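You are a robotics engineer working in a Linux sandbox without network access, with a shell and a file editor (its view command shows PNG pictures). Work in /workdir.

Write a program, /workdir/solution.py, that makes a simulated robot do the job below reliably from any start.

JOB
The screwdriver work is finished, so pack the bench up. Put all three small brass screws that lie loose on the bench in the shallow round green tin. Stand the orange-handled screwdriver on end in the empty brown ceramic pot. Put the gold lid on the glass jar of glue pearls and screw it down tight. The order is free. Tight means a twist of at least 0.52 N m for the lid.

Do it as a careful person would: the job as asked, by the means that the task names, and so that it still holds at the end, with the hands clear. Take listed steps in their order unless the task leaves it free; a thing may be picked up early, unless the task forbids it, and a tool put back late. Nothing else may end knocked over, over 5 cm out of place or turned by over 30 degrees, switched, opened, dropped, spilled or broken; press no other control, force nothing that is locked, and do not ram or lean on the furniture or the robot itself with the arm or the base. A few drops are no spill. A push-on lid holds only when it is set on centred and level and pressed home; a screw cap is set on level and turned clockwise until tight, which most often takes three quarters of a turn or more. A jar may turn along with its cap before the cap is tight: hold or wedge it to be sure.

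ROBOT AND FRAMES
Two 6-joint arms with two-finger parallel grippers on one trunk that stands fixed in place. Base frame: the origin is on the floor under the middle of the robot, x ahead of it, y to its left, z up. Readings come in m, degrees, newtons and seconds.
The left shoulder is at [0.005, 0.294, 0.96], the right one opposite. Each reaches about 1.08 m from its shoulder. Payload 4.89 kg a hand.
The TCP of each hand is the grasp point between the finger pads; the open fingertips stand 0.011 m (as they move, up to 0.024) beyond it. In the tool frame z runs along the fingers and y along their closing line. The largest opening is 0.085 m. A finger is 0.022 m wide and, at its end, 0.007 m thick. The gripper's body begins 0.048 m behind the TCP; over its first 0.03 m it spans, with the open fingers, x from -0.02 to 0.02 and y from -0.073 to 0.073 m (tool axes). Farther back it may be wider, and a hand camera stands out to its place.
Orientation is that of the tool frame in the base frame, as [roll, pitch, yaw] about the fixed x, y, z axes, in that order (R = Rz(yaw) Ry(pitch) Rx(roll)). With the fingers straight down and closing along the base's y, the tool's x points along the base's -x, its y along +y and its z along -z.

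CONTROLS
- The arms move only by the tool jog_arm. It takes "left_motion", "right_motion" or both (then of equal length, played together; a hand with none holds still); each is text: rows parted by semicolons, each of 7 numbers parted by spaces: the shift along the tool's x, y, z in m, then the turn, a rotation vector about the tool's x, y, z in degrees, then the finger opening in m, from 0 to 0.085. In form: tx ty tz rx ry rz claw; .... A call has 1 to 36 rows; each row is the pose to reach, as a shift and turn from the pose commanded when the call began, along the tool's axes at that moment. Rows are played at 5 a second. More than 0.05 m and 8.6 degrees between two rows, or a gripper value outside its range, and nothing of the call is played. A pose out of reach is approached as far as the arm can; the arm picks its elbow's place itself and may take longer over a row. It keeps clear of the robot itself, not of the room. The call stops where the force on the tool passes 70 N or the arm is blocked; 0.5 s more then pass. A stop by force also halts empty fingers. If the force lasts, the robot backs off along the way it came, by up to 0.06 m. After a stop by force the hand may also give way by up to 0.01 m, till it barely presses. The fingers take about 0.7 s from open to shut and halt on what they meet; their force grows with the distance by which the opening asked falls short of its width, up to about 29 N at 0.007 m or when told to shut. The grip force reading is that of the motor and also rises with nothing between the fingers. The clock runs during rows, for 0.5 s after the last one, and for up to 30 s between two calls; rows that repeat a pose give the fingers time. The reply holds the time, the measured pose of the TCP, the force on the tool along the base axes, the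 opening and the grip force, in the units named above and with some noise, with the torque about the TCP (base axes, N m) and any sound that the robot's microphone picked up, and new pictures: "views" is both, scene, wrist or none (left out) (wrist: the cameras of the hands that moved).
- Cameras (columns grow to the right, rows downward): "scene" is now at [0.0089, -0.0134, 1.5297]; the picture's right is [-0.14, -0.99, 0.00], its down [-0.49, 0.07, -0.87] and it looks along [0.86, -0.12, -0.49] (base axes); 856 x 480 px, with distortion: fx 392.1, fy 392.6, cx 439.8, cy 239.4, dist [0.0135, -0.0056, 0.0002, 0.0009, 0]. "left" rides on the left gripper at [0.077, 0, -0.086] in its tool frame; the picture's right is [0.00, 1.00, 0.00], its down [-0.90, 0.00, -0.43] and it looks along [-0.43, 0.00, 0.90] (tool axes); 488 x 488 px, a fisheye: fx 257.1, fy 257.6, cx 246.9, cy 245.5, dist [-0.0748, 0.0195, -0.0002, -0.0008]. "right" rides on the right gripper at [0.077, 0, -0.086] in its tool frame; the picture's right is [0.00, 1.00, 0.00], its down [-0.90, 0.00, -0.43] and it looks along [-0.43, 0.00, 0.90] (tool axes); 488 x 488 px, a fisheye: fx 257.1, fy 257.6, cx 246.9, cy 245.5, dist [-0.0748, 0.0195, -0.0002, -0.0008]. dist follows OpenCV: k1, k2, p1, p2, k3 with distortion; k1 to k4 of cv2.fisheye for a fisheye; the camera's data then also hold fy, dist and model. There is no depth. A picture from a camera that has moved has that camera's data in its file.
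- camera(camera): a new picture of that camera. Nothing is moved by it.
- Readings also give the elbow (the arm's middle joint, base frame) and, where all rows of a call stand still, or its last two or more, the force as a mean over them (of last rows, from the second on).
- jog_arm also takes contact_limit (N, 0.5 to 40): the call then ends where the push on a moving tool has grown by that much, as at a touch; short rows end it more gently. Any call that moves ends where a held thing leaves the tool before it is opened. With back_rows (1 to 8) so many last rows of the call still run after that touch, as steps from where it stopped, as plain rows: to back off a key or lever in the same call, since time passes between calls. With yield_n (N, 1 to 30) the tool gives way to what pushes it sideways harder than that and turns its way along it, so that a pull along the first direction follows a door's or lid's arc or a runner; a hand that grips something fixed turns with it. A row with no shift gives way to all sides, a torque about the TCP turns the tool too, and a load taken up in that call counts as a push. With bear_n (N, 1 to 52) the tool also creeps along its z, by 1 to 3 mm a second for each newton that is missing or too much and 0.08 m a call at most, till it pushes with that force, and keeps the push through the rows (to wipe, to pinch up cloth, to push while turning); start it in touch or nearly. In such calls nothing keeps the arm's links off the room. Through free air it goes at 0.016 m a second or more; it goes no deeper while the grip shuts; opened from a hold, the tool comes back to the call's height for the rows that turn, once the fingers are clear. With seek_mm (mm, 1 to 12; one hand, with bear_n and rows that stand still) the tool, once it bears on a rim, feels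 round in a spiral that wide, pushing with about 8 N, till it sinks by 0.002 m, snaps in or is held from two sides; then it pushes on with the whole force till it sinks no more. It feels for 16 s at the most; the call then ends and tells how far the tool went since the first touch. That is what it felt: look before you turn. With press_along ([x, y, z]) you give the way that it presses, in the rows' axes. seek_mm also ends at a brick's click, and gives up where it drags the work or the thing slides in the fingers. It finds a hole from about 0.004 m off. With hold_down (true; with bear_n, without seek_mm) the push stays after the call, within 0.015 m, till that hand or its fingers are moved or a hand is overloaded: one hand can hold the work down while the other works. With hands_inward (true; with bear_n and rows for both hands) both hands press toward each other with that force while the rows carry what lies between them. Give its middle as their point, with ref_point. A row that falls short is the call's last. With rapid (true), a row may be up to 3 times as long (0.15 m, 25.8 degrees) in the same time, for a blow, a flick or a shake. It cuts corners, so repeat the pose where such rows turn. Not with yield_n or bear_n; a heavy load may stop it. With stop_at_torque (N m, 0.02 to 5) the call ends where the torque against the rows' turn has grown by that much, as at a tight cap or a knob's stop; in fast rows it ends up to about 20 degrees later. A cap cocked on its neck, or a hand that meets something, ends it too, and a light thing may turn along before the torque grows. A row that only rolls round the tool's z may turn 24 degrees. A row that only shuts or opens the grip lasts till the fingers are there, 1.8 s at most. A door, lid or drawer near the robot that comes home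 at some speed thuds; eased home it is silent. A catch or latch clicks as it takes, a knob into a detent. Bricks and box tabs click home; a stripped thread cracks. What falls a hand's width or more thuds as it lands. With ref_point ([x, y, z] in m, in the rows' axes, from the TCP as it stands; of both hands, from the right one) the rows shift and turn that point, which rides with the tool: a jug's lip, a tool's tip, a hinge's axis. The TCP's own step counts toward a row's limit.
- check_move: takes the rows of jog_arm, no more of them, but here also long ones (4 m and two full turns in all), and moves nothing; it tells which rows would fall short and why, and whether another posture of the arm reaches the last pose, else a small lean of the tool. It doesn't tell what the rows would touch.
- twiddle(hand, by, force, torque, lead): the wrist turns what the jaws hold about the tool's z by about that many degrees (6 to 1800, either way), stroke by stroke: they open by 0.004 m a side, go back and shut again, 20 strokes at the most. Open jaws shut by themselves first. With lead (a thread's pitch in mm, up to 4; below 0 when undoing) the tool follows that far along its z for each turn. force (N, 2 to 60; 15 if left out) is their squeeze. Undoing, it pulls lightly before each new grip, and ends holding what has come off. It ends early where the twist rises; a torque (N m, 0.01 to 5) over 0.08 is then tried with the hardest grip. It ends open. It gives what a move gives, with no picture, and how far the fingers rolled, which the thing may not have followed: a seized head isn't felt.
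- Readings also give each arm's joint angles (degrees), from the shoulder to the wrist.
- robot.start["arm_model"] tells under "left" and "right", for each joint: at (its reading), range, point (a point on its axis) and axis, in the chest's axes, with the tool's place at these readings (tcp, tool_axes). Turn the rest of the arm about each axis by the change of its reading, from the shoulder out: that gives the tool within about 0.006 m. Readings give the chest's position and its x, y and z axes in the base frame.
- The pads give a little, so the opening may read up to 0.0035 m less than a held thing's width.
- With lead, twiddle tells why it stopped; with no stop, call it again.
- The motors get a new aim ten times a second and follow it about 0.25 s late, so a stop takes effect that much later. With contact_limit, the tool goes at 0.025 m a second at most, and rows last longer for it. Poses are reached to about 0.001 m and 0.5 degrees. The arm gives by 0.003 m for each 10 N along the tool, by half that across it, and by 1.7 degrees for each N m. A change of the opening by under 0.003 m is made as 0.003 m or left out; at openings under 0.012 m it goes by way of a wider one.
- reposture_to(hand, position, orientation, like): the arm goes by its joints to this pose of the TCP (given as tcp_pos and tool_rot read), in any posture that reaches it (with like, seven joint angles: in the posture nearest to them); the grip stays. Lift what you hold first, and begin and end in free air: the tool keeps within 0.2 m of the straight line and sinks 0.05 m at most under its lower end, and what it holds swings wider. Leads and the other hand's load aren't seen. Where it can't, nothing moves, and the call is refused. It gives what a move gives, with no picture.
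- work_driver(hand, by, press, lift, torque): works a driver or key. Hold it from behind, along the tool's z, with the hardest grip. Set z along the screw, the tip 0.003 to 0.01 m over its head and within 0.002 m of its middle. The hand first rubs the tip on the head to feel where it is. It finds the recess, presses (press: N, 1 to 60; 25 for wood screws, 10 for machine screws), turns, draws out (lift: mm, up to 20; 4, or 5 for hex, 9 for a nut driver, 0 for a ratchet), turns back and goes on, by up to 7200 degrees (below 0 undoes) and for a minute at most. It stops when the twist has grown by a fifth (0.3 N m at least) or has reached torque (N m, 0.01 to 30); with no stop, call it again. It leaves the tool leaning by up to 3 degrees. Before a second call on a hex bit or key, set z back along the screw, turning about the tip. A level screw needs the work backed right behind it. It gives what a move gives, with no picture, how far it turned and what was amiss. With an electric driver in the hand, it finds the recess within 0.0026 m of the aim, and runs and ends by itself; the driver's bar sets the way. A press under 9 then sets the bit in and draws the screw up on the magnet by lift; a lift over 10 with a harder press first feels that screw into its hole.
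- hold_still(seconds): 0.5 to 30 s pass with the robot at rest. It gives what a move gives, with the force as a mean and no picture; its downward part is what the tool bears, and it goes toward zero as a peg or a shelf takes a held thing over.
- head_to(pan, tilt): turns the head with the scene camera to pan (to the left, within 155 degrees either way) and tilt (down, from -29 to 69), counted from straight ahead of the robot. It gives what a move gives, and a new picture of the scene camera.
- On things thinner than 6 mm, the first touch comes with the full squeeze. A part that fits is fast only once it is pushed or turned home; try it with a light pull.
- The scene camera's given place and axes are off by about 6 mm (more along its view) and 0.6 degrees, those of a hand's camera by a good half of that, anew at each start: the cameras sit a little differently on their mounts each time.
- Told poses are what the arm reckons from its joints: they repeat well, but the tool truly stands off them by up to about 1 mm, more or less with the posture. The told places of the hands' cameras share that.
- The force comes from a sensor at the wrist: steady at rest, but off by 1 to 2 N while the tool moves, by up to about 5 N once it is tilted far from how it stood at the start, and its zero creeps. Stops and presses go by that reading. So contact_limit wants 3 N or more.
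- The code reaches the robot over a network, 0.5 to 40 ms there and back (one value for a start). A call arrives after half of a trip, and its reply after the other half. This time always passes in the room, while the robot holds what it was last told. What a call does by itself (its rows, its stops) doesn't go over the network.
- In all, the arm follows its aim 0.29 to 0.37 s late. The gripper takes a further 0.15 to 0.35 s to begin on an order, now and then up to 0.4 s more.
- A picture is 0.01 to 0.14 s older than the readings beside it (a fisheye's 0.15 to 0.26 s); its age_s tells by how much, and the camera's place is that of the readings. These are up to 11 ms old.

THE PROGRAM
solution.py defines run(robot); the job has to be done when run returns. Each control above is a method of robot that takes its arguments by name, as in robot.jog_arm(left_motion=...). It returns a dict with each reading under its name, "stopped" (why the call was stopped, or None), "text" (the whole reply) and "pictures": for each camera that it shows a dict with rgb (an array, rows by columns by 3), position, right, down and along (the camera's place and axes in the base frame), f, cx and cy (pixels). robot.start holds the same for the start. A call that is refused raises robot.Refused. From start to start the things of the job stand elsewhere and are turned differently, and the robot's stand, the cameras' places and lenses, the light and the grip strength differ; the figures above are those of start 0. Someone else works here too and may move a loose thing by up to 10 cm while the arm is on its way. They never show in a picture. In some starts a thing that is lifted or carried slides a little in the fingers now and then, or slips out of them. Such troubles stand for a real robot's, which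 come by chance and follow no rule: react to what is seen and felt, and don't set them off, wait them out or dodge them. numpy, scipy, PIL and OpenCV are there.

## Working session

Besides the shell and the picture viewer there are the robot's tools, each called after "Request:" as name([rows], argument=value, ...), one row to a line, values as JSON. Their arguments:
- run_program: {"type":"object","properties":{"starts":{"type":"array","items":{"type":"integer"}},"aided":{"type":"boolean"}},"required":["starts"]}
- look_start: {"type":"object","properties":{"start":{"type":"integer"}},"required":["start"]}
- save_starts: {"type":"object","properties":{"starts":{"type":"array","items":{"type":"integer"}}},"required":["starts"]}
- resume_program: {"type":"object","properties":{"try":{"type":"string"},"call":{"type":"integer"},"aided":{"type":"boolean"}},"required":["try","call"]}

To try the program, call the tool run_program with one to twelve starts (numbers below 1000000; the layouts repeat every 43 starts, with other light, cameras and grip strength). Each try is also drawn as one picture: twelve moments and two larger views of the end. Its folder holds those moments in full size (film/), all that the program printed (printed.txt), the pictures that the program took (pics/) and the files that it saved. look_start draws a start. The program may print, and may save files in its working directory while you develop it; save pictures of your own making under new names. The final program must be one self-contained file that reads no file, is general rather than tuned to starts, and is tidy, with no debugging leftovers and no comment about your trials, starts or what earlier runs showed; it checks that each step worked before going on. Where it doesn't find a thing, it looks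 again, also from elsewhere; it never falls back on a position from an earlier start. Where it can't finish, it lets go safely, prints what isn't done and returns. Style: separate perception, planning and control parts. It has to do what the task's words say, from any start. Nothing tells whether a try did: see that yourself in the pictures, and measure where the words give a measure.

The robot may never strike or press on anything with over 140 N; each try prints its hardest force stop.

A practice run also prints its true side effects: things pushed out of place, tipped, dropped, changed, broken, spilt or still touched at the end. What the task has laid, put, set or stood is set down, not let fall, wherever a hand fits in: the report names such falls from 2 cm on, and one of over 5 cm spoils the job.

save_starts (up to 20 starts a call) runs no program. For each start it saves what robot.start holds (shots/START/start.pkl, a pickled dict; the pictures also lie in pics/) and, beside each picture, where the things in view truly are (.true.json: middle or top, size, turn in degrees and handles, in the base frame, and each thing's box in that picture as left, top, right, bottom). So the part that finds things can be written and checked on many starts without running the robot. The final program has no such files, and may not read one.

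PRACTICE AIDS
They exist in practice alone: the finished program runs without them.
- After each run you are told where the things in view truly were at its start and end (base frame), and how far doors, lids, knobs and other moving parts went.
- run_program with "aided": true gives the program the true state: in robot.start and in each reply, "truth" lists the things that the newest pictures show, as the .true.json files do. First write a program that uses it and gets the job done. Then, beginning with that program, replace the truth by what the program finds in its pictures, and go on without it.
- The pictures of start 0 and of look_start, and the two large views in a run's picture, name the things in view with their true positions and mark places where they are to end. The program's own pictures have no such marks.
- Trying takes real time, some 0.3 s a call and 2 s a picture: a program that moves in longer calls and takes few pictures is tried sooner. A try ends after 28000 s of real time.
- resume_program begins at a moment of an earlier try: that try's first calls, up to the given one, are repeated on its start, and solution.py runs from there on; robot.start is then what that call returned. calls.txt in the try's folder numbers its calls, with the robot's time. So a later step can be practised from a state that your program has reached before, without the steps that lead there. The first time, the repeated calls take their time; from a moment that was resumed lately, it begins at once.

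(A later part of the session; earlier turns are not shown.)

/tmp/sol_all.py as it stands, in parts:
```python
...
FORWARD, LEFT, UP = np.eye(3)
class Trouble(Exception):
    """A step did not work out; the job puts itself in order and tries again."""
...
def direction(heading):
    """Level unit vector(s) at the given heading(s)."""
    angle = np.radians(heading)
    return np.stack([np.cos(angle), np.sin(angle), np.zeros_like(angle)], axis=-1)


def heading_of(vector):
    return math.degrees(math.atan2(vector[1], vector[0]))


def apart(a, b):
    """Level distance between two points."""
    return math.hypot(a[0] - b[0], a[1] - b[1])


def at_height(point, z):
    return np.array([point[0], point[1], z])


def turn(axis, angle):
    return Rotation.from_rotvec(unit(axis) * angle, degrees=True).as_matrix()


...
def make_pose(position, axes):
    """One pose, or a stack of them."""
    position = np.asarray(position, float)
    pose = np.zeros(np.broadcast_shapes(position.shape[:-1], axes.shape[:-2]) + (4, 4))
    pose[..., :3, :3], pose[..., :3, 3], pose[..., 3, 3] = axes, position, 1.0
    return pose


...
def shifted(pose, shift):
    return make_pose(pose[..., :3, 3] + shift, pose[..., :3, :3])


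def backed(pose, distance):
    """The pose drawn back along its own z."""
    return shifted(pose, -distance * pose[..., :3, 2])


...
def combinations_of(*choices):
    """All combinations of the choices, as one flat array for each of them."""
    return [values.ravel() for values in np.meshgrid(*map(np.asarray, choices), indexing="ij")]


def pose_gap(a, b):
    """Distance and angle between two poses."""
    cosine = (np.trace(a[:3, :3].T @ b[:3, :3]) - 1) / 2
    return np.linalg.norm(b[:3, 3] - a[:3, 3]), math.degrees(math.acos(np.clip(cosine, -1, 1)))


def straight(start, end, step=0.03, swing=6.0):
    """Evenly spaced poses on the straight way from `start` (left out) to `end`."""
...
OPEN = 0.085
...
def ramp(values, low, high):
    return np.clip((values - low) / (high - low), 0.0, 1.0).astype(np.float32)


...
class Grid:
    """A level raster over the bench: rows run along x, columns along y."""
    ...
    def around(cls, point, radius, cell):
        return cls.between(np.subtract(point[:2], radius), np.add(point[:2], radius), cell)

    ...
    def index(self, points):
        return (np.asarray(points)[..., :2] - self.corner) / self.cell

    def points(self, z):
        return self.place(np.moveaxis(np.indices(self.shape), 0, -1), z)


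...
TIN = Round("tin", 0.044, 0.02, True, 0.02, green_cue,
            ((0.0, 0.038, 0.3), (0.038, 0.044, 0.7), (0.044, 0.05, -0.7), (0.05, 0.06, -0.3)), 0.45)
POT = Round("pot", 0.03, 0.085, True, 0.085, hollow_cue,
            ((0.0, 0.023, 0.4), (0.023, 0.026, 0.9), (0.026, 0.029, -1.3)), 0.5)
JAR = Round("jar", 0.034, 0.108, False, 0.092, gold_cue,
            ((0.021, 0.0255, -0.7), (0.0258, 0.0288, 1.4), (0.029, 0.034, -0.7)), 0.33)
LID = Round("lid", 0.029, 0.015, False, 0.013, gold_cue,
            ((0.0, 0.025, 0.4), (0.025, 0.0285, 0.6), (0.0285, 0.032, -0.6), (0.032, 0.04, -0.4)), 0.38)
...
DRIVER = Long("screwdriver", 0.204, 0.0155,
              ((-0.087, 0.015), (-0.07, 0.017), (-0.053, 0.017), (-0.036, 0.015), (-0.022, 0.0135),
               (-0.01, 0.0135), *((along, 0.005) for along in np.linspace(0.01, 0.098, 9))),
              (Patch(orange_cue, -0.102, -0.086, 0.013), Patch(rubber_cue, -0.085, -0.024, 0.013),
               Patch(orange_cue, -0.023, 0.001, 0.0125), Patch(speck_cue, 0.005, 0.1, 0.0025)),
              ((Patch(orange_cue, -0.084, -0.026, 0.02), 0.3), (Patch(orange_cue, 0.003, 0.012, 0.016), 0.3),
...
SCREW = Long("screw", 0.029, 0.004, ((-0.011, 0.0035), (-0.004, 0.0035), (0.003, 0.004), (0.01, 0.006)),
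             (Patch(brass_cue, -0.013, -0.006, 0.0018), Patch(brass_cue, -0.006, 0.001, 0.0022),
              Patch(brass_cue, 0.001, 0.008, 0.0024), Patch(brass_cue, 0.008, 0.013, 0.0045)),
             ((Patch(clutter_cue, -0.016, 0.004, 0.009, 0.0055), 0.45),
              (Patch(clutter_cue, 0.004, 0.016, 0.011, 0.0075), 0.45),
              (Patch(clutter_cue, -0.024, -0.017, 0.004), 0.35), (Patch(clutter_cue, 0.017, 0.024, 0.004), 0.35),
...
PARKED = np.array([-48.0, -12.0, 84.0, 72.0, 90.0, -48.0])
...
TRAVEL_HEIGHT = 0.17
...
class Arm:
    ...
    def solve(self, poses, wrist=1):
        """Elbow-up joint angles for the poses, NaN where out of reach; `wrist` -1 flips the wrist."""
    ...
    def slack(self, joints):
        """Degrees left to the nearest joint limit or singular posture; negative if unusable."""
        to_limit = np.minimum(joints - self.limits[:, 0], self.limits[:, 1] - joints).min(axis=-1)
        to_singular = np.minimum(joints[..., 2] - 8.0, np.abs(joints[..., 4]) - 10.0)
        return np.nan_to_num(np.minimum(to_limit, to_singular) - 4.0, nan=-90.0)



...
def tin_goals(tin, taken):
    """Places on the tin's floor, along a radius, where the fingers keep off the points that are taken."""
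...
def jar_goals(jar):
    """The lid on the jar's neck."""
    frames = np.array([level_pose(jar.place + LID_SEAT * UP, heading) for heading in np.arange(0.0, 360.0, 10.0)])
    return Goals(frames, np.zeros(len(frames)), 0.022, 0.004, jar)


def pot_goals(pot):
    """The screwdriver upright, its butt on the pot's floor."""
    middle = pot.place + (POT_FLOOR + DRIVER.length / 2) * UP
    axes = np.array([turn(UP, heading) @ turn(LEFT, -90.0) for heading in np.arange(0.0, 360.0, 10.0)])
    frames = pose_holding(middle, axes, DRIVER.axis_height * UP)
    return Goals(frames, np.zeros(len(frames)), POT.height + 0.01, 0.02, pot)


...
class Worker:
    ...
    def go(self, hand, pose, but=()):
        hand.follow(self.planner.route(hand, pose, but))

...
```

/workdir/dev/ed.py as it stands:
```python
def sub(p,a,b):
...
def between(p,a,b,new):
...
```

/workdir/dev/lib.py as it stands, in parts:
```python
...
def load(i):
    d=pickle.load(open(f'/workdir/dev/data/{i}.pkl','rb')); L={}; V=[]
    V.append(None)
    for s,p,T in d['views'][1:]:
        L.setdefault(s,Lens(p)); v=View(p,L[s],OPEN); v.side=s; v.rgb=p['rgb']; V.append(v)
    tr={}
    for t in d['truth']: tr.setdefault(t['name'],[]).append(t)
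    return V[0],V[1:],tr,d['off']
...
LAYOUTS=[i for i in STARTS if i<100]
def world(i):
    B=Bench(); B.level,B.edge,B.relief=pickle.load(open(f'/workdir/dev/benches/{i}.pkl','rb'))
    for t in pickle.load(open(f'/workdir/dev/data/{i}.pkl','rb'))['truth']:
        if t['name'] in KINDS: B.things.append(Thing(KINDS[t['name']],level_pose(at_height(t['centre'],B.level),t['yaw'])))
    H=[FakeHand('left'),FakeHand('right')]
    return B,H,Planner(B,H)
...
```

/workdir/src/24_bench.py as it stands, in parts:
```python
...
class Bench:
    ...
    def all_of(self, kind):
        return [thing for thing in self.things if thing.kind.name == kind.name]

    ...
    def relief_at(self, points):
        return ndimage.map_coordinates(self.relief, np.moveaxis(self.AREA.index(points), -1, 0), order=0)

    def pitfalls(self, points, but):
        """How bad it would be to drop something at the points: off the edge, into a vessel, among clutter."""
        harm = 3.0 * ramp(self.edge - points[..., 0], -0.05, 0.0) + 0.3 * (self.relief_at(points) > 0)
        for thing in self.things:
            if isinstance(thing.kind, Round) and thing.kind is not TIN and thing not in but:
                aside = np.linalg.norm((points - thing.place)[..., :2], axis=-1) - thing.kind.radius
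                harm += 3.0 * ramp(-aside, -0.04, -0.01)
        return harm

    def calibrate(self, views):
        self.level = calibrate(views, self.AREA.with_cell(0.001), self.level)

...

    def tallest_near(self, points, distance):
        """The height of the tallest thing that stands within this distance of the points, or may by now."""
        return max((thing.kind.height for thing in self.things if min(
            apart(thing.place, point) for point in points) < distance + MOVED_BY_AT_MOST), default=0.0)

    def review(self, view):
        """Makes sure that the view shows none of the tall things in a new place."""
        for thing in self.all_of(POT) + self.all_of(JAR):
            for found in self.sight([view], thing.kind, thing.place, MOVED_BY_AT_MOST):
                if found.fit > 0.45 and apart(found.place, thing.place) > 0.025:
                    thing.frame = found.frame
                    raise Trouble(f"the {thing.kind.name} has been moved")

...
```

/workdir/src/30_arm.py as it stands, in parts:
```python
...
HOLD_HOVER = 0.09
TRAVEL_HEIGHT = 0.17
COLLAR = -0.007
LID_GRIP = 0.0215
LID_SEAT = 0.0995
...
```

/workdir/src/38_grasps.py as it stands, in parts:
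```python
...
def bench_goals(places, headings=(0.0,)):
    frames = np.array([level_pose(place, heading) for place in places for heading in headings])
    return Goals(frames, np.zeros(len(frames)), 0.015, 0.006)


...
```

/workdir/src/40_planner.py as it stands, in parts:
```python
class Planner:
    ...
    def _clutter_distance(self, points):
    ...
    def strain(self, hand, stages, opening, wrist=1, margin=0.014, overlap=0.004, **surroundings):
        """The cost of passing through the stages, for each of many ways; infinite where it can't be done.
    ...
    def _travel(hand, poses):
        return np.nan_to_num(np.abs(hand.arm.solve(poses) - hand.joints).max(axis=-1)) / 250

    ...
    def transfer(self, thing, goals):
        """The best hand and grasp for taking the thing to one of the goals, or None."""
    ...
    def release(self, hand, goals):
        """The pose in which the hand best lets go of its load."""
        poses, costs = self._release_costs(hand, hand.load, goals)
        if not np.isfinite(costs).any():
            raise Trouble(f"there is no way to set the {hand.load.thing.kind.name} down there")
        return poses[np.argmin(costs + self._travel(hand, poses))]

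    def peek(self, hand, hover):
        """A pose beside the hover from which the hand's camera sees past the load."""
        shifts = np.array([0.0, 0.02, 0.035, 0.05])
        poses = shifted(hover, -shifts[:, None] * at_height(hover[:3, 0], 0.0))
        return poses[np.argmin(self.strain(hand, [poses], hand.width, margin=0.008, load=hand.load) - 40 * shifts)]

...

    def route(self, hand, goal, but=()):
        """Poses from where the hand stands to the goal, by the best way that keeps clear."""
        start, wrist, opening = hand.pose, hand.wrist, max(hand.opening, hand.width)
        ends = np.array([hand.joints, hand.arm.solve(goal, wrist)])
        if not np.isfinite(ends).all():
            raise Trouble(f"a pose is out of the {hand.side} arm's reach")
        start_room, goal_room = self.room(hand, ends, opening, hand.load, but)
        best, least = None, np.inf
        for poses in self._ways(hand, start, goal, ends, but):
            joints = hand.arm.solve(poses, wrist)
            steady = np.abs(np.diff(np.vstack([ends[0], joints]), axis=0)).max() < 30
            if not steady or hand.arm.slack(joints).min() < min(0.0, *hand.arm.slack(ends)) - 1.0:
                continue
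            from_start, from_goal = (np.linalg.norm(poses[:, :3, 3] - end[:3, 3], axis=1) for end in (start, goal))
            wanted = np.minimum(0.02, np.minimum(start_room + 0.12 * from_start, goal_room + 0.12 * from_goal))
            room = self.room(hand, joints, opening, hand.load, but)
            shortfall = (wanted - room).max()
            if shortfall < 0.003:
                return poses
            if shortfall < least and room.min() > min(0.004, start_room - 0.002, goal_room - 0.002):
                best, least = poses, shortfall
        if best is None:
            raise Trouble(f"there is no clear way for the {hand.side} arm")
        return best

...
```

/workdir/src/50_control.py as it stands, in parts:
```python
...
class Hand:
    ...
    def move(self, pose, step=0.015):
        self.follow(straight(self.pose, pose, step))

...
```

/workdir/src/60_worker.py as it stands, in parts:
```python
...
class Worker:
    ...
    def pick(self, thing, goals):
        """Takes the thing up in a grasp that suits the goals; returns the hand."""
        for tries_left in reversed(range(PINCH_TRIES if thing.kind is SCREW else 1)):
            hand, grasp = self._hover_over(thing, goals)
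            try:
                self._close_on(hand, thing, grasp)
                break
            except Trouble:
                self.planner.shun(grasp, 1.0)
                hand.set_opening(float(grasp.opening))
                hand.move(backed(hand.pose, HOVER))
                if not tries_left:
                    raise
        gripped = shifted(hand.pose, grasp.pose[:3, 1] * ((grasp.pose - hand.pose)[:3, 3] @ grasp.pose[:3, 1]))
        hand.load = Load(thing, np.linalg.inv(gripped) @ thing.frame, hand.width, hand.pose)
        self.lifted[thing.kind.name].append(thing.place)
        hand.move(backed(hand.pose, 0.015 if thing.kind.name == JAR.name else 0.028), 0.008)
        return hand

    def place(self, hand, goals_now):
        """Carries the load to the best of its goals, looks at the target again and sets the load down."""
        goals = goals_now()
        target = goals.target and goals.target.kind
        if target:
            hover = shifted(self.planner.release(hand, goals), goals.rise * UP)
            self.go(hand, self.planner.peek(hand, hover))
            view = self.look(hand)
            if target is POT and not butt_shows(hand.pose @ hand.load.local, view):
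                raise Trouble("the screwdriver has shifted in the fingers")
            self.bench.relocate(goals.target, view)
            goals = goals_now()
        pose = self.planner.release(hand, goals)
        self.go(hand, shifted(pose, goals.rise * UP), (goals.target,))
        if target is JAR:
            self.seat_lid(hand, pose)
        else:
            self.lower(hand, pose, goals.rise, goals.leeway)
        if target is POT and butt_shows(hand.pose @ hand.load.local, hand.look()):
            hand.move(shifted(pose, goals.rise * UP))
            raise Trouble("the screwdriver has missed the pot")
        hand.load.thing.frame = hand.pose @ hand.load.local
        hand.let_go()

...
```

Request:
run_program(starts=[0,1,12,23,25,29], aided=true)

```text
start 0: the program ran to its end; ended at 257 s after 75 calls; force stops 0; side effects: screwdriver on the floor; picture: runs/028_start0/film.png
truly, at the start (base frame, m): spare capstan middle [0.835, -0.237, 0.94], turned 62.0 degrees; green tin middle [0.701, -0.42, 0.945], turned 171.0 degrees; spare capstan middle [0.661, -0.144, 0.94], turned 124.0 degrees; spare capstan middle [0.71, 0.0, 0.94], turned 156.0 degrees; cross screwdriver middle [0.612, 0.047, 0.95], turned -102.0 degrees; brush jar middle [0.76, 0.089, 0.977], turned 14.0 degrees; jar of glue pearls middle [0.784, 0.188, 0.989], turned -172.0 degrees; green tape strip middle [0.628, -0.897, 0.99], turned -90.0 degrees
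truly, at the end (base frame, m): spare capstan middle [0.835, -0.237, 0.94], turned 62.0 degrees; green tin middle [0.701, -0.42, 0.945], turned 171.0 degrees; spare capstan middle [0.661, -0.144, 0.94], turned 124.0 degrees; spare capstan middle [0.71, 0.0, 0.94], turned 156.0 degrees; cross screwdriver middle [0.697, 0.332, 0.008], turned 50.0 degrees; brush jar middle [0.76, 0.089, 0.977], turned 14.0 degrees; jar of glue pearls middle [0.784, 0.188, 0.989], turned -172.0 degrees; green tape strip middle [0.628, -0.897, 0.99], turned -90.0 degrees
truly, parts that move: glue pot switch turns from -14 (shut) to 14 (open) degrees: -14 at the start, -14 to -14 on the way, -14 at the end; kitchen scale tare button slides from 0 (shut) to 2 (open) mm: -0 at the start, -0 to -0 on the way, -0 at the end
D lid 0 0.03 1 dx 1 dy -19 z 6 tilt 0 
D lid 0 0.125 0 dx 23 dy -28 z 6 tilt 0 
X lid (0, 0.125, 1) Trouble("a pose is out of the left arm's reach")
X screwdriver (45, 0.02, 1) Trouble('the screwdriver slipped out of the fingers')
D river 90 0.02 0 LOST

start 1: the program ran to its end; ended at 241 s after 72 calls; force stops 0; side effects: none; picture: runs/028_start1/film.png
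truly, at the start (base frame, m): spare capstan middle [0.835, -0.272, 0.94], turned -132.0 degrees; green tin middle [0.685, -0.308, 0.945], turned 87.0 degrees; spare capstan middle [0.8, -0.399, 0.94], turned -2.0 degrees; spare capstan middle [0.838, 0.038, 0.94], turned -18.0 degrees; cross screwdriver middle [0.713, 0.07, 0.95], turned -71.0 degrees; brush jar middle [0.823, -0.142, 0.977], turned -25.0 degrees; jar of glue pearls middle [0.828, 0.153, 0.989], turned 88.0 degrees
truly, at the end (base frame, m): spare capstan middle [0.835, -0.272, 0.94], turned -132.0 degrees; green tin middle [0.685, -0.308, 0.945], turned 87.0 degrees; spare capstan middle [0.8, -0.399, 0.94], turned -2.0 degrees; spare capstan middle [0.838, 0.038, 0.94], turned -18.0 degrees; cross screwdriver middle [0.854, -0.025, 0.975], turned -19.0 degrees; brush jar middle [0.823, -0.142, 0.977], turned -25.0 degrees; jar of glue pearls middle [0.828, 0.153, 0.989], turned 88.0 degrees
truly, parts that move: kitchen scale tare button slides from 0 (shut) to 2 (open) mm: -0 at the start, -0 to -0 on the way, -0 at the end; glue pot switch turns from -14 (shut) to 14 (open) degrees: -14 at the start, -14 to -14 on the way, -14 at the end; jacket thermometer needle turns from 0 (shut) to 270 (open) degrees: 0 at the start, 0 to 0 on the way, 0 at the end
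D lid 0 0.03 1 dx 1 dy -27 z 6 tilt 0 
D lid 0 0.125 0 dx -1 dy 0 z 6 tilt 0 
D lid 0 0.125 1 dx 11 dy -16 z 6 tilt 0 
X screwdriver (45, 0.02, 1) Trouble('the fingers shut to 0.0000 m, which is not the screwdriver')
D river 90 0.02 0 dx 97 dy -25 z 39 tilt 21 dh -19

start 12: the program ran to its end; ended at 255 s after 75 calls; force stops 0; side effects: none; picture: runs/028_start12/film.png
truly, at the start (base frame, m): green tin middle [0.742, -0.395, 0.945], turned -61.0 degrees; cross screwdriver middle [0.608, 0.093, 0.95], turned 78.0 degrees; brush jar middle [0.731, 0.057, 0.977], turned -12.0 degrees; jar of glue pearls middle [0.714, 0.149, 0.989], turned -83.0 degrees
truly, at the end (base frame, m): spare capstan middle [0.794, -0.035, 0.94], turned -63.0 degrees; green tin middle [0.742, -0.395, 0.945], turned -61.0 degrees; spare capstan middle [0.753, -0.051, 0.94], turned 43.0 degrees; spare capstan middle [0.801, 0.015, 0.94], turned -148.0 degrees; cross screwdriver middle [0.716, -0.239, 1.036], turned -124.0 degrees; brush jar middle [0.731, 0.057, 0.977], turned -12.0 degrees; jar of glue pearls middle [0.714, 0.149, 0.989], turned -83.0 degrees; polishing rag middle [0.712, 0.745, 0.938], its own corners [[0.601, 0.832, 0.938], [0.628, 0.635, 0.941], [0.823, 0.661, 0.939], [0.8, 0.854, 0.938]], 100% lying open
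truly, parts that move: glue pot switch turns from -14 (shut) to 14 (open) degrees: -14 at the start, -14 to -14 on the way, -14 at the end; kitchen scale tare button slides from 0 (shut) to 2 (open) mm: -0 at the start, -0 to -0 on the way, -0 at the end
D lid 0 0.03 1 dx 7 dy -22 z 6 tilt 0 
D lid 0 0.125 0 dx 0 dy -2 z 6 tilt 0 
X lid (0, 0.125, 1) Trouble("a pose is out of the left arm's reach")
D river 45 0.02 1 dx 36 dy -62 z 14 tilt 0 dh 17
D river 90 0.02 0 dx -2 dy -5 z 100 tilt 93 dh -124

start 23: the program ran to its end; ended at 211 s after 63 calls; force stops 0; side effects: none; picture: runs/028_start23/film.png
truly, at the start (base frame, m): spare capstan middle [0.755, -0.345, 0.94], turned -147.0 degrees; green tin middle [0.802, -0.416, 0.945], turned 93.0 degrees; spare capstan middle [0.664, -0.218, 0.94], turned 157.0 degrees; cross screwdriver middle [0.617, 0.002, 0.95], turned 90.0 degrees; brush jar middle [0.78, 0.057, 0.977], turned 66.0 degrees; jar of glue pearls middle [0.63, 0.261, 0.989], turned 122.0 degrees; lid middle [0.72, 0.25, 0.942], turned -90.0 degrees
truly, at the end (base frame, m): spare capstan middle [0.857, -0.333, 0.939], turned -89.0 degrees; green tin middle [0.802, -0.416, 0.945], turned 93.0 degrees; spare capstan middle [0.664, -0.218, 0.94], turned 157.0 degrees; spare capstan middle [0.772, -0.154, 0.94], turned 116.0 degrees; cross screwdriver middle [0.781, -0.087, 0.948], turned 53.0 degrees; brush jar middle [0.78, 0.057, 0.977], turned 66.0 degrees; jar of glue pearls middle [0.63, 0.261, 0.989], turned 122.0 degrees
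truly, parts that move: glue pot switch turns from -14 (shut) to 14 (open) degrees: -14 at the start, -14 to -14 on the way, -14 at the end; kitchen scale tare button slides from 0 (shut) to 2 (open) mm: -0 at the start, -0 to -0 on the way, -0 at the end
X lid (0, 0.03, 1) Trouble('there is no clear way for the left arm')
XX TypeError("'NoneType' object is not subscriptable")
D river 45 0.02 1 dx 0 dy 20 z 14 tilt 22 dh 0
D river 90 0.02 0 dx 36 dy -129 z 7 tilt 173 dh -90
D river 90 0.02 1 dx 68 dy 65 z 12 tilt 101 dh 53
X screwdriver (0, 0.06, 1) TypeError('cannot unpack non-iterable NoneType object')
X screwdriver (0, 0.1, 1) TypeError('cannot unpack non-iterable NoneType object')
X screwdriver (45, 0.1, 1) TypeError('cannot unpack non-iterable NoneType object')
X screwdriver (90, 0.1, 0) TypeError('cannot unpack non-iterable NoneType object')
X screwdriver (90, 0.1, 1) TypeError('cannot unpack non-iterable NoneType object')

start 25: the program ran to its end; ended at 222 s after 70 calls; force stops 0; side effects: none; picture: runs/028_start25/film.png
truly, at the start (base frame, m): spare capstan middle [0.651, -0.148, 0.94], turned 78.0 degrees; green tin middle [0.802, -0.201, 0.945], turned 142.0 degrees; spare capstan middle [0.773, 0.036, 0.94], turned -170.0 degrees; spare capstan middle [0.649, -0.317, 0.94], turned -138.0 degrees; cross screwdriver middle [0.675, 0.041, 0.95], turned -68.0 degrees; brush jar middle [0.818, 0.124, 0.977], turned 161.0 degrees; jar of glue pearls middle [0.846, 0.337, 0.989], turned 73.0 degrees
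truly, at the end (base frame, m): spare capstan middle [0.651, -0.148, 0.94], turned 78.0 degrees; green tin middle [0.802, -0.201, 0.945], turned 142.0 degrees; spare capstan middle [0.776, 0.038, 0.94], turned -170.0 degrees; spare capstan middle [0.649, -0.317, 0.94], turned -138.0 degrees; cross screwdriver middle [0.763, -0.054, 0.95], turned -86.0 degrees; brush jar middle [0.818, 0.124, 0.977], turned 161.0 degrees; jar of glue pearls middle [0.846, 0.337, 0.989], turned 73.0 degrees
truly, parts that move: kitchen scale tare button slides from 0 (shut) to 2 (open) mm: -0 at the start, -0 to -0 on the way, -0 at the end; glue pot switch turns from -14 (shut) to 14 (open) degrees: -14 at the start, -14 to -14 on the way, -14 at the end; jacket thermometer needle turns from 0 (shut) to 270 (open) degrees: 0 at the start, 0 to 0 on the way, 0 at the end
D lid 0 0.03 1 dx 0 dy -22 z 7 tilt 0 
D lid 0 0.125 0 dx 1 dy 0 z 7 tilt 0 
D lid 0 0.125 1 dx -9 dy -22 z 7 tilt 0 
D river 45 0.02 1 dx 11 dy -44 z 15 tilt 22 dh 4
X screwdriver (90, 0.02, 0) TypeError('cannot unpack non-iterable NoneType object')
X screwdriver (90, 0.02, 1) TypeError('cannot unpack non-iterable NoneType object')
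X screwdriver (0, 0.06, 1) TypeError('cannot unpack non-iterable NoneType object')
X screwdriver (0, 0.1, 1) TypeError('cannot unpack non-iterable NoneType object')
X screwdriver (45, 0.1, 1) TypeError('cannot unpack non-iterable NoneType object')
X screwdriver (90, 0.1, 0) TypeError('cannot unpack non-iterable NoneType object')
X screwdriver (90, 0.1, 1) TypeError('cannot unpack non-iterable NoneType object')

start 29: the program ran to its end; ended at 237 s after 72 calls; force stops 0; side effects: none; picture: runs/028_start29/film.png
truly, at the start (base frame, m): spare capstan middle [0.628, -0.302, 0.94], turned 15.0 degrees; green tin middle [0.765, -0.389, 0.945], turned -5.0 degrees; spare capstan middle [0.609, -0.221, 0.94], turned 44.0 degrees; spare capstan middle [0.647, -0.134, 0.94], turned -170.0 degrees; cross screwdriver middle [0.66, 0.06, 0.95], turned -90.0 degrees; brush jar middle [0.735, 0.022, 0.977], turned 32.0 degrees; jar of glue pearls middle [0.609, 0.229, 0.989], turned -83.0 degrees
truly, at the end (base frame, m): spare capstan middle [0.628, -0.302, 0.94], turned 15.0 degrees; green tin middle [0.765, -0.389, 0.945], turned -5.0 degrees; spare capstan middle [0.609, -0.221, 0.94], turned 44.0 degrees; spare capstan middle [0.647, -0.134, 0.94], turned -170.0 degrees; cross screwdriver middle [0.707, -0.151, 1.036], turned 148.0 degrees; brush jar middle [0.735, 0.022, 0.977], turned 32.0 degrees; jar of glue pearls middle [0.609, 0.229, 0.989], turned -83.0 degrees
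truly, parts that move: kitchen scale tare button slides from 0 (shut) to 2 (open) mm: -0 at the start, -0 to -0 on the way, -0 at the end; glue pot switch turns from -14 (shut) to 14 (open) degrees: -14 at the start, -14 to -14 on the way, -14 at the end
D lid 0 0.03 1 dx 8 dy -35 z 5 tilt 0 
D lid 0 0.125 0 dx 8 dy -15 z 5 tilt 0 
D lid 0 0.125 1 dx 0 dy -30 z 5 tilt 0 
D river 45 0.02 1 dx 6 dy -79 z 13 tilt 0 dh 0
D river 90 0.02 0 dx -5 dy 1 z 99 tilt 93 dh 148
```

```bash
cd /workdir && cat > /tmp/e1.py <<'E'
exec(open('/workdir/dev/ed.py').read())
s=open('/workdir/src/40_planner.py').read()
s=s[:s.index('    def route(self, hand, goal')]+'''    def turning_place(self, hand, pot):
        """A pose near the pot, as low and level as the hand is now, with open bench around it."""
        here = hand.pose
        places = Grid.around(pot.place, 0.2, 0.025).points(here[2, 3]).reshape(-1, 3)
        place_costs = (self.bench.pitfalls(places, 0.2, hand.load.thing) + 6 * np.linalg.norm(places - pot.place, axis=1)
                       + 1.5 * ramp(-self._clutter_distance(places), -0.1, -0.03))
        number, swing = combinations_of(range(len(places)), range(5))
        poses = make_pose(places[number], np.array([turn(UP, 30.0 * step) for step in range(-2, 3)])[swing] @ here[:3, :3])
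        costs = place_costs[number] + 2 * self._travel(hand, poses)
        costs += self.strain(hand, [poses], hand.width, margin=0.025, load=hand.load)
        return poses[np.argmin(costs)] if costs.min() < 10.0 else here

    def route(self, hand, goal, but=()):
        """Poses from where the hand stands to the goal, by the best way that keeps clear."""
        start, opening = hand.pose, max(hand.opening, hand.width)
        ends = np.array([hand.joints, hand.arm.solve(goal, hand.wrist)])
        if not np.isfinite(ends).all():
            raise Trouble(f"a pose is out of the {hand.side} arm's reach")
        start_room, goal_room = self.room(hand, ends, opening, hand.load, but)

        def rooms(poses):
            """The room in each pose (none if it is out of reach), and how much is wanted there."""
            joints, room = hand.arm.solve(poses, hand.wrist), np.full(poses.shape[:-2], -1.0)
            usable = hand.arm.slack(joints) > min(0.0, *hand.arm.slack(ends)) - 1.0
            if usable.any():
                room[usable] = self.room(hand, joints[usable], opening, hand.load, but)
            from_start, from_goal = (np.linalg.norm((poses - end)[..., :3, 3], axis=-1) for end in (start, goal))
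            return room, np.minimum(0.02, np.minimum(start_room + 0.12 * from_start, goal_room + 0.12 * from_goal))

        best, least = None, np.inf
        for poses in self._ways(hand, start, goal, ends, rooms):
            if not np.abs(np.diff(np.vstack([ends[0], hand.arm.solve(poses, hand.wrist)]), axis=0)).max() < 30:
                continue
            room, wanted = rooms(poses)
            shortfall = (wanted - room).max()
            if shortfall < 0.003:
                return poses
            if shortfall < least and room.min() > min(0.004, start_room - 0.002, goal_room - 0.002):
                best, least = poses, shortfall
        if best is None:
            raise Trouble(f"there is no clear way for the {hand.side} arm")
        return best

    @staticmethod
    def _skim(poses, rooms):
        """The places of the poses, each raised just as far as it and its neighbours need to keep clear."""
        lifts = np.arange(0.0, 0.2, 0.0125)
        room, wanted = rooms(shifted(poses[:, None], lifts[:, None] * UP))
        needed = lifts[np.argmax(room > wanted - 0.001, axis=1)]
        return poses[:, :3, 3] + ndimage.maximum_filter1d(needed, 3)[:, None] * UP

    def _risk(self, load, track):
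        middles = (track[1:] + track[:-1]) / 2
        harm = self.bench.pitfalls(middles, np.maximum(middles[:, 2] - load.taken_at[2, 3], 0.0), load.thing)
        return harm @ np.linalg.norm(np.diff(track, axis=0), axis=1)

    def _ways(self, hand, start, goal, ends, rooms):
        """Yields ways to the goal, the best first: up and back, across in a bow, and down again.

        Empty hands go high. Loads keep low and off places where a slip would lose them.
        """
        (here, there), options = (start[:3, 3], goal[:3, 3]), []
        lowest, far = min(here[2], there[2]), apart(here, there) > 0.06
        wished = max(lowest, self.bench.level + TRAVEL_HEIGHT * (far and not hand.load))
        floors = {wished, *(lowest + lift for lift in (0.0, 0.02, 0.045, 0.08, 0.12, 0.17, 0.24))}
        bows = (0.0, 0.05, -0.05, 0.1, -0.1, 0.16, -0.16) if far else (0.0,)
        share = np.linspace(0.0, 1.0, 25)
        aside = np.sin(np.pi * share)[:, None] * direction(heading_of(there - here) + 90.0)
        turning = hand.arm.poses(np.linspace(*ends, len(share)))
        for floor, pull, bow in itertools.product(floors, (0.0, 0.05, 0.11, 0.2), bows):
            first, second = (at_height(end, max(end[2], floor)) - pull * (apart(end, hand.arm.base) > 0.6)
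                             * direction(heading_of(end - hand.arm.base)) for end in (here, there))
            track = np.linspace(first, second, len(share)) + bow * aside
            if hand.load and floor == lowest and not pull:
                track = self._skim(make_pose(track, turning[:, :3, :3]), rooms)
            cost = self._risk(hand.load, np.vstack([here, track, there])) if hand.load else abs(floor - wished)
            options.append((cost + 0.4 * pull + 0.2 * abs(bow), track))
        step, swing = (0.02, 5.0) if hand.load else (0.035, 7.0)
        rows_to_turn = [pose_gap(a, b)[1] / swing + 1e-6 for a, b in zip(turning, turning[1:])]
        for _, track in sorted(options, key=lambda option: option[0]):
            rows = np.cumsum([0.0, *np.maximum(np.linalg.norm(np.diff(track, axis=0), axis=1) / step, rows_to_turn)])
            shares = np.interp(np.linspace(0.0, rows[-1], 1 + math.ceil(rows[-1])), rows, share)
            across = make_pose(np.column_stack([np.interp(shares, share, values) for values in track.T]),
                               hand.arm.poses(ends[0] + shares[:, None] * (ends[1] - ends[0]))[:, :3, :3])
            across[0, :3, :3], across[-1, :3, :3] = start[:3, :3], goal[:3, :3]
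            yield np.concatenate([straight(start, across[0], step), across[1:], straight(across[-1], goal, step)])
'''
open('/workdir/src/40_planner.py','w').write(s)
between('24_bench','    def pitfalls(','    def calibrate(','''    def pitfalls(self, points, drop, load):
        """How bad it would be for the load to fall this far at the points.

        It may stray off the edge, the more so from a height, or land among clutter or in a vessel.
        """
        harm = 4.0 * drop + 3.0 * ramp((self.edge - points[..., 0]) / (0.03 + 0.7 * drop), -1.0, 0.0)
        harm += 0.5 * (self.relief_at(points) > 0)
        for thing in self.things:
            if isinstance(thing.kind, Round) and thing is not load:
                aside = np.linalg.norm((points - thing.place)[..., :2], axis=-1) - thing.kind.radius
                harm += 3.0 * ramp(-aside, -0.04, -0.01) * (drop > max(thing.kind.height, 0.045))
        return harm

''')
between('24_bench','    def tallest_near(','    def review(','')
sub('60_worker','''        hand.move(backed(hand.pose, 0.015 if thing.kind.name == JAR.name else 0.028), 0.008)''','''        hand.move(shifted(hand.pose, CARRY_HEIGHT * UP), 0.008)''')
sub('60_worker','''        if target:
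            hover =''','''        if target is POT:
            self.go(hand, self.planner.turning_place(hand, goals.target))
        if target:
            hover =''')
sub('30_arm','TRAVEL_HEIGHT = 0.17\n','TRAVEL_HEIGHT = 0.17\nCARRY_HEIGHT = 0.017\n')
sub('38_grasps','np.zeros(len(frames)), 0.015, 0.006)','np.zeros(len(frames)), CARRY_HEIGHT, 0.006)')
E
python3 /tmp/e1.py; cat dev/ed.py; sed -n '/def pitfalls/,/def map_clutter/p' src/24_bench.py; cat > /tmp/p7.py <<'E'
exec(open('/workdir/dev/lib.py').read())
np.set_printoptions(precision=3,suppress=True,linewidth=250)
def prof(B,h,w):
    g=w[:,2,3]-h.load.taken_at[2,3]; e=w[:,0,3]-B.edge
    return g,e
for i in LAYOUTS[int(sys.argv[1])::2]:
    B,H,P=world(i); out=[]
    tin,pot,jar=(B.all_of(k)[0] for k in (TIN,POT,JAR))
    for t in list(B.things):
        if t.kind is SCREW: goals=tin_goals(tin,np.zeros((0,3)))
        elif t.kind is LID: goals=jar_goals(jar)
        elif t.kind is DRIVER: goals=pot_goals(pot)
        else: continue
        plan=P.transfer(t,goals)
        if not plan: out.append(t.kind.name+':noplan'); continue
        h,g=plan; h.load=g.load(t); h.opening=0; h.width=float(g.width); h.joints=h.arm.solve(shifted(g.pose,CARRY_HEIGHT*UP))
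        try:
            t0=time.process_time(); txt=t.kind.name[-5:]
            if t.kind is DRIVER:
                s=P.turning_place(h,pot); w=P.route(h,s); gp,e=prof(B,h,w)
                txt+=' [n%d max%.0f e%.0f d%.0f]'%(len(w),gp.max()*1e3,e[-1]*1e3,apart(s[:3,3],pot.place)*1e3); h.joints=h.arm.solve(s)
            hover=shifted(P.release(h,goals),goals.rise*UP); pk=P.peek(h,hover); w=P.route(h,pk); gp,e=prof(B,h,w)
            out.append(txt+' n%d med%.0f max%.0f e%.0f %.0fs'%(len(w),np.median(gp)*1e3,gp.max()*1e3,min(e[gp>0.05],default=0)*1e3,time.process_time()-t0))
        except Trouble as e: out.append('%s:%s'%(t.kind.name,e))
        h.load=None; h.joints=PARKED.copy(); h.opening=h.width=OPEN
    print(i,' | '.join(sorted(out)),flush=True)
E
(OMP_NUM_THREADS=1 timeout 550 python3 /tmp/p7.py 0 > /tmp/o0 2>&1 & OMP_NUM_THREADS=1 timeout 550 python3 /tmp/p7.py 1 > /tmp/o1 2>&1; wait); cat /tmp/o0 /tmp/o1 | sort -n
```

```text
def sub(p,a,b):
    p='/workdir/src/'+p+('' if p.endswith('.py') else '.py'); s=open(p).read(); assert s.count(a)==1,(p,a,s.count(a)); open(p,'w').write(s.replace(a,b))
def between(p,a,b,new):
    p='/workdir/src/'+p+('' if p.endswith('.py') else '.py'); s=open(p).read(); i=s.index(a); j=s.index(b,i); open(p,'w').write(s[:i]+new+s[j:])
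    def pitfalls(self, points, drop, load):
        """How bad it would be for the load to fall this far at the points.

        It may stray off the edge, the more so from a height, or land among clutter or in a vessel.
        """
        harm = 4.0 * drop + 3.0 * ramp((self.edge - points[..., 0]) / (0.03 + 0.7 * drop), -1.0, 0.0)
        harm += 0.5 * (self.relief_at(points) > 0)
        for thing in self.things:
            if isinstance(thing.kind, Round) and thing is not load:
                aside = np.linalg.norm((points - thing.place)[..., :2], axis=-1) - thing.kind.radius
                harm += 3.0 * ramp(-aside, -0.04, -0.01) * (drop > max(thing.kind.height, 0.045))
        return harm

    def calibrate(self, views):
        self.level = calibrate(views, self.AREA.with_cell(0.001), self.level)

    def map_clutter(self, views):
0 lid n17 med76 max134 e67 1s | river [n14 max42 e155 d202] n30 med136 max192 e174 1s | screw n13 med27 max44 e0 1s | screw n16 med37 max37 e0 1s | screw n24 med29 max36 e0 0s
1 lid n18 med134 max137 e91 1s | river [n9 max17 e143 d158] n23 med99 max191 e118 1s | screw n21 med30 max52 e109 1s | screw n8 med27 max34 e0 1s | screw n9 med37 max37 e0 1s
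2 lid n15 med137 max137 e140 1s | river [n24 max67 e178 d125] n32 med187 max187 e178 2s | screw n17 med37 max37 e0 1s | screw n17 med37 max37 e0 1s | screw n21 med30 max34 e0 1s
3 lid n17 med137 max137 e138 1s | river [n10 max42 e162 d152] n32 med187 max187 e162 1s | screw n12 med37 max37 e0 1s | screw n13 med35 max46 e0 1s | screw n23 med26 max45 e0 0s
4 lid n16 med137 max137 e140 1s | river [n3 max17 e77 d103] n29 med101 max188 e87 1s | screw n12 med37 max37 e0 1s | screw n16 med37 max37 e0 1s | screw n22 med26 max47 e0 1s
5 lid n17 med105 max139 e180 1s | river [n19 max29 e168 d127] n30 med95 max192 e88 1s | screw n14 med30 max36 e0 0s | screw n17 med37 max37 e0 1s | screw n18 med31 max46 e0 1s
7 lid n17 med137 max137 e138 1s | river [n31 max129 e173 d90] n32 med187 max187 e106 1s | screw n11 med37 max37 e0 0s | screw n14 med35 max47 e0 1s | screw n26 med39 max84 e151 1s
8 lid n17 med115 max139 e95 1s | river [n24 max142 e175 d215] n26 med106 max191 e52 1s | screw n19 med26 max34 e0 1s | screw n27 med29 max51 e225 1s | screw n29 med44 max52 e159 1s
10 lid n23 med105 max135 e140 1s | river [n22 max105 e167 d127] n22 med105 max191 e195 1s | screw n17 med37 max37 e0 1s | screw n17 med37 max37 e0 1s | screw n28 med42 max107 e113 1s
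11 lid n20 med75 max121 e-13 2s | river [n11 max30 e152 d150] n27 med97 max191 e152 1s | screw n13 med26 max34 e0 0s | screw n18 med26 max34 e0 0s | screw n18 med37 max37 e0 0s
12 lid n20 med97 max139 e125 1s | river [n15 max17 e151 d150] n27 med116 max190 e151 1s | screw n18 med26 max34 e0 0s | screw n20 med37 max37 e0 0s | screw n25 med37 max37 e0 0s
14 lid n18 med115 max139 e51 0s | river [n19 max54 e194 d141] n23 med93 max186 e92 1s | screw n14 med37 max37 e0 0s | screw n21 med35 max98 e108 1s | screw n24 med45 max69 e18 1s
15 lid n23 med73 max121 e74 1s | river [n18 max37 e153 d152] n27 med95 max191 e114 1s | screw n12 med37 max37 e0 0s | screw n31 med34 max60 e55 0s | screw n9 med37 max37 e0 1s
16 lid n18 med134 max137 e91 1s | river [n18 max30 e181 d152] n36 med152 max171 e119 1s | screw n15 med34 max46 e0 0s | screw n21 med26 max44 e0 0s | screw n28 med37 max37 e0 1s
17 lid n14 med104 max121 e44 1s | river [n11 max17 e160 d127] n25 med145 max192 e168 1s | screw n10 med37 max37 e0 0s | screw n16 med37 max37 e0 1s | screw n40 med187 max187 e122 2s
18 lid n16 med88 max137 e107 1s | river [n15 max17 e107 d141] n30 med94 max192 e106 1s | screw n11 med37 max37 e0 0s | screw n22 med28 max46 e0 0s | screw n7 med37 max37 e0 0s
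20 lid n18 med76 max136 e59 1s | river [n4 max17 e86 d135] n29 med167 max199 e91 1s | screw n14 med33 max40 e0 0s | screw n14 med37 max37 e0 1s | screw n15 med37 max37 e0 1s
21 lid n19 med82 max139 e75 1s | river [n6 max17 e129 d90] n34 med187 max187 e129 1s | screw n10 med37 max37 e0 0s | screw n11 med37 max37 e0 0s | screw n18 med29 max46 e0 1s
22 lid n13 med103 max121 e140 0s | river [n11 max17 e124 d90] n24 med158 max191 e128 1s | screw n26 med37 max37 e0 0s | screw n28 med32 max59 e65 0s | screw n5 med28 max34 e0 0s
23 lid n16 med137 max137 e1 1s | river [n10 max17 e148 d158] n29 med187 max187 e148 1s | screw n15 med37 max37 e0 0s | screw n18 med37 max47 e0 1s | screw n9 med34 max42 e0 0s
25 lid n13 med103 max121 e140 0s | river [n15 max42 e163 d202] n30 med102 max191 e127 1s | screw n12 med34 max46 e0 0s | screw n15 med34 max46 e0 1s | screw n16 med37 max37 e0 0s
27 lid n17 med137 max137 e138 1s | river [n10 max29 e59 d125] n22 med103 max190 e77 1s | screw n11 med27 max34 e0 1s | screw n17 med32 max57 e205 1s | screw n21 med38 max74 e174 1s
28 lid n24 med77 max141 e34 1s | river [n25 max55 e149 d127] n26 med92 max191 e27 1s | screw n11 med26 max34 e0 0s | screw n24 med34 max46 e0 1s | screw n31 med97 max97 e19 1s
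29 lid n14 med104 max121 e65 1s | river [n20 max104 e159 d125] n30 med187 max187 e109 2s | screw n15 med37 max37 e0 1s | screw n16 med37 max37 e0 1s | screw n20 med37 max37 e0 1s
```

```bash
cd /workdir && cat > /tmp/e1.py <<'E'
exec(open('/workdir/dev/ed.py').read())
between('40_planner','    def turning_place(','    def route(','''    def turning_place(self, hand, pot):
        """A pose near the pot with open bench around it, to which the hand can skim as it is."""
        here = hand.pose
        places = Grid.around(pot.place, 0.2, 0.025).points(here[2, 3]).reshape(-1, 3)
        costs = self.bench.pitfalls(places, 0.2, hand.load.thing) + 5 * np.linalg.norm(places - pot.place, axis=1)
        costs += 1.5 * ramp(-self._clutter_distance(places), -0.1, -0.03)
        best, least = here, 10.0
        for number, swing in itertools.product(np.argsort(costs), (0.0, 30.0, -30.0, 60.0, -60.0)):
            if costs[number] >= least:
                break
            pose = make_pose(places[number], turn(UP, swing) @ here[:3, :3])
            way = shifted(straight(here, pose, 0.04, 20.0), 0.025 * UP)[:, None]
            cost = costs[number] + abs(swing) / 150 + self.strain(hand, [pose[None]], hand.width, load=hand.load)[0]
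            if cost < least and self.strain(hand, way, hand.width, overlap=-0.004, load=hand.load)[0] < np.inf:
                best, least = pose, cost
        return best

''')
between('40_planner','''        best, least = None, np.inf
        for poses in self._ways''','''        if best is None:
            raise Trouble(f"there is no clear way''','''        best, least = None, np.inf
        for cost, poses in self._ways(hand, start, goal, ends, rooms):
            if cost >= least:
                break
            steady = np.abs(np.diff(np.vstack([ends[0], hand.arm.solve(poses, hand.wrist)]), axis=0)).max() < 30
            if steady:
                room, wanted = rooms(poses)
                cost += 40 * max((wanted - room).max() - 0.003, 0.0)
                if cost < least and room.min() > min(0.004, start_room - 0.002, goal_room - 0.002):
                    best, least = poses, cost
''')
sub('40_planner','''"""Yields ways to the goal, the best first: up''','''"""Yields costs and ways to the goal, the cheapest first: up''')
sub('40_planner','for _, track in sorted(options','for cost, track in sorted(options')
sub('40_planner','''            yield np.concatenate([straight(start, across[0], step), across[1:], straight(across[-1], goal, step)])''','''            rise, descent = straight(start, across[0], step), straight(across[-1], goal, step)
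            yield cost, np.concatenate([rise, across[1:], descent])''')
sub('24_bench','max(thing.kind.height, 0.045)','max(thing.kind.height, 0.05)')
E
python3 /tmp/e1.py; (OMP_NUM_THREADS=1 timeout 550 python3 /tmp/p7.py 0 > /tmp/o0 2>&1 & OMP_NUM_THREADS=1 timeout 550 python3 /tmp/p7.py 1 > /tmp/o1 2>&1; wait); cat /tmp/o0 /tmp/o1 | sort -n | sed 's/screw//g'
```

```text
0 lid n23 med73 max121 e85 1s | river [n14 max29 e155 d177] n30 med146 max192 e174 1s |  n13 med27 max44 e0 0s |  n15 med27 max45 e0 1s |  n23 med28 max47 e0 0s
1 lid n18 med134 max137 e91 1s | river [n15 max29 e143 d112] n25 med127 max191 e179 1s |  n21 med30 max52 e109 0s |  n8 med27 max34 e0 0s |  n9 med31 max45 e0 0s
2 lid n15 med137 max137 e140 0s | river [n8 max17 e153 d152] n27 med140 max190 e179 1s |  n17 med30 max46 e0 0s |  n17 med37 max37 e0 0s |  n21 med30 max34 e0 0s
3 lid n17 med137 max137 e138 1s | river [n10 max42 e162 d127] n30 med151 max174 e115 1s |  n12 med27 max47 e0 0s |  n13 med35 max46 e0 1s |  n22 med26 max46 e0 0s
4 lid n16 med137 max137 e140 1s | river [n4 max17 e77 d100] n29 med103 max188 e103 1s |  n12 med37 max37 e0 1s |  n15 med27 max46 e0 0s |  n22 med26 max47 e0 0s
5 lid n17 med105 max139 e180 1s | river [n18 max29 e143 d112] n27 med95 max189 e83 1s |  n14 med30 max36 e0 0s |  n15 med26 max46 e0 1s |  n19 med26 max46 e0 1s
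7 lid n17 med137 max137 e138 1s | river [n19 max104 e148 d112] n25 med93 max190 e106 1s |  n11 med34 max47 e0 0s |  n14 med35 max47 e0 0s |  n26 med39 max84 e151 0s
8 lid n17 med115 max139 e95 1s | river [n16 max30 e125 d146] n28 med94 max191 e52 2s |  n19 med26 max34 e0 0s |  n27 med29 max51 e225 1s |  n29 med44 max52 e159 1s
10 lid n23 med105 max135 e140 1s | river [n19 max67 e167 d127] n32 med187 max187 e167 2s |  n15 med26 max47 e0 1s |  n16 med31 max47 e0 1s |  n28 med42 max107 e113 1s
11 lid n15 med85 max121 e38 1s | river [n13 max42 e177 d103] n32 med187 max187 e154 1s |  n13 med26 max34 e0 1s |  n17 med31 max46 e0 0s |  n18 med32 max46 e0 0s
12 lid n20 med97 max139 e125 1s | river [n15 max17 e151 d150] n27 med116 max190 e151 1s |  n18 med26 max34 e0 0s |  n19 med26 max46 e0 0s |  n25 med32 max49 e0 0s
14 lid n18 med115 max139 e51 0s | river [n17 max54 e194 d112] n23 med92 max186 e92 1s |  n14 med27 max46 e0 0s |  n21 med35 max98 e108 0s |  n28 med47 max107 e67 1s
15 lid n23 med73 max121 e74 0s | river [n15 max17 e128 d90] n31 med187 max187 e128 2s |  n12 med37 max37 e0 0s |  n30 med26 max47 e0 0s |  n9 med34 max47 e0 1s
16 lid n18 med134 max137 e91 1s | river [n10 max37 e106 d90] n26 med162 max189 e110 2s |  n15 med34 max46 e0 0s |  n21 med26 max44 e0 0s |  n27 med41 max48 e0 0s
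17 lid n12 med87 max121 e44 1s | river [n11 max17 e160 d127] n29 med129 max174 e113 1s |  n14 med30 max47 e0 0s |  n33 med26 max34 e0 1s |  n9 med34 max47 e0 1s
18 lid n16 med88 max137 e107 0s | river [n15 max17 e107 d141] n30 med94 max192 e106 1s |  n10 med27 max46 e0 0s |  n22 med28 max46 e0 0s |  n7 med37 max37 e0 0s
20 lid n23 med73 max121 e73 1s | river [n5 max17 e111 d127] n23 med94 max191 e75 1s |  n12 med36 max46 e0 0s |  n14 med33 max40 e0 0s |  n15 med35 max46 e0 0s
21 lid n19 med82 max139 e75 1s | river [n6 max17 e129 d90] n34 med187 max187 e129 1s |  n10 med27 max47 e0 0s |  n11 med27 max45 e0 0s |  n18 med29 max46 e0 0s
22 lid n13 med103 max121 e140 0s | river [n8 max17 e149 d182] n25 med137 max191 e169 1s |  n25 med26 max46 e0 0s |  n28 med32 max59 e65 0s |  n5 med28 max34 e0 0s
23 lid n16 med137 max137 e1 1s | river [n9 max17 e148 d112] n27 med131 max174 e104 1s |  n15 med27 max46 e0 0s |  n18 med37 max47 e0 1s |  n9 med34 max42 e0 0s
25 lid n13 med103 max121 e140 0s | river [n16 max42 e163 d177] n29 med100 max174 e84 1s |  n12 med34 max46 e0 0s |  n15 med34 max46 e0 1s |  n16 med26 max46 e0 0s
27 lid n17 med137 max137 e138 1s | river [n10 max17 e84 d158] n24 med90 max188 e85 1s |  n11 med27 max34 e0 0s |  n17 med32 max57 e205 0s |  n21 med38 max74 e174 1s
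28 lid n24 med77 max141 e34 1s | river [n16 max42 e199 d266] n24 med94 max190 e27 1s |  n11 med26 max34 e0 0s |  n24 med34 max46 e0 0s |  n28 med62 max62 e19 1s
29 lid n14 med104 max121 e65 1s | river [n13 max37 e159 d125] n30 med187 max187 e158 1s |  n14 med29 max47 e0 0s |  n15 med26 max47 e0 0s |  n18 med26 max47 e0 0s
```

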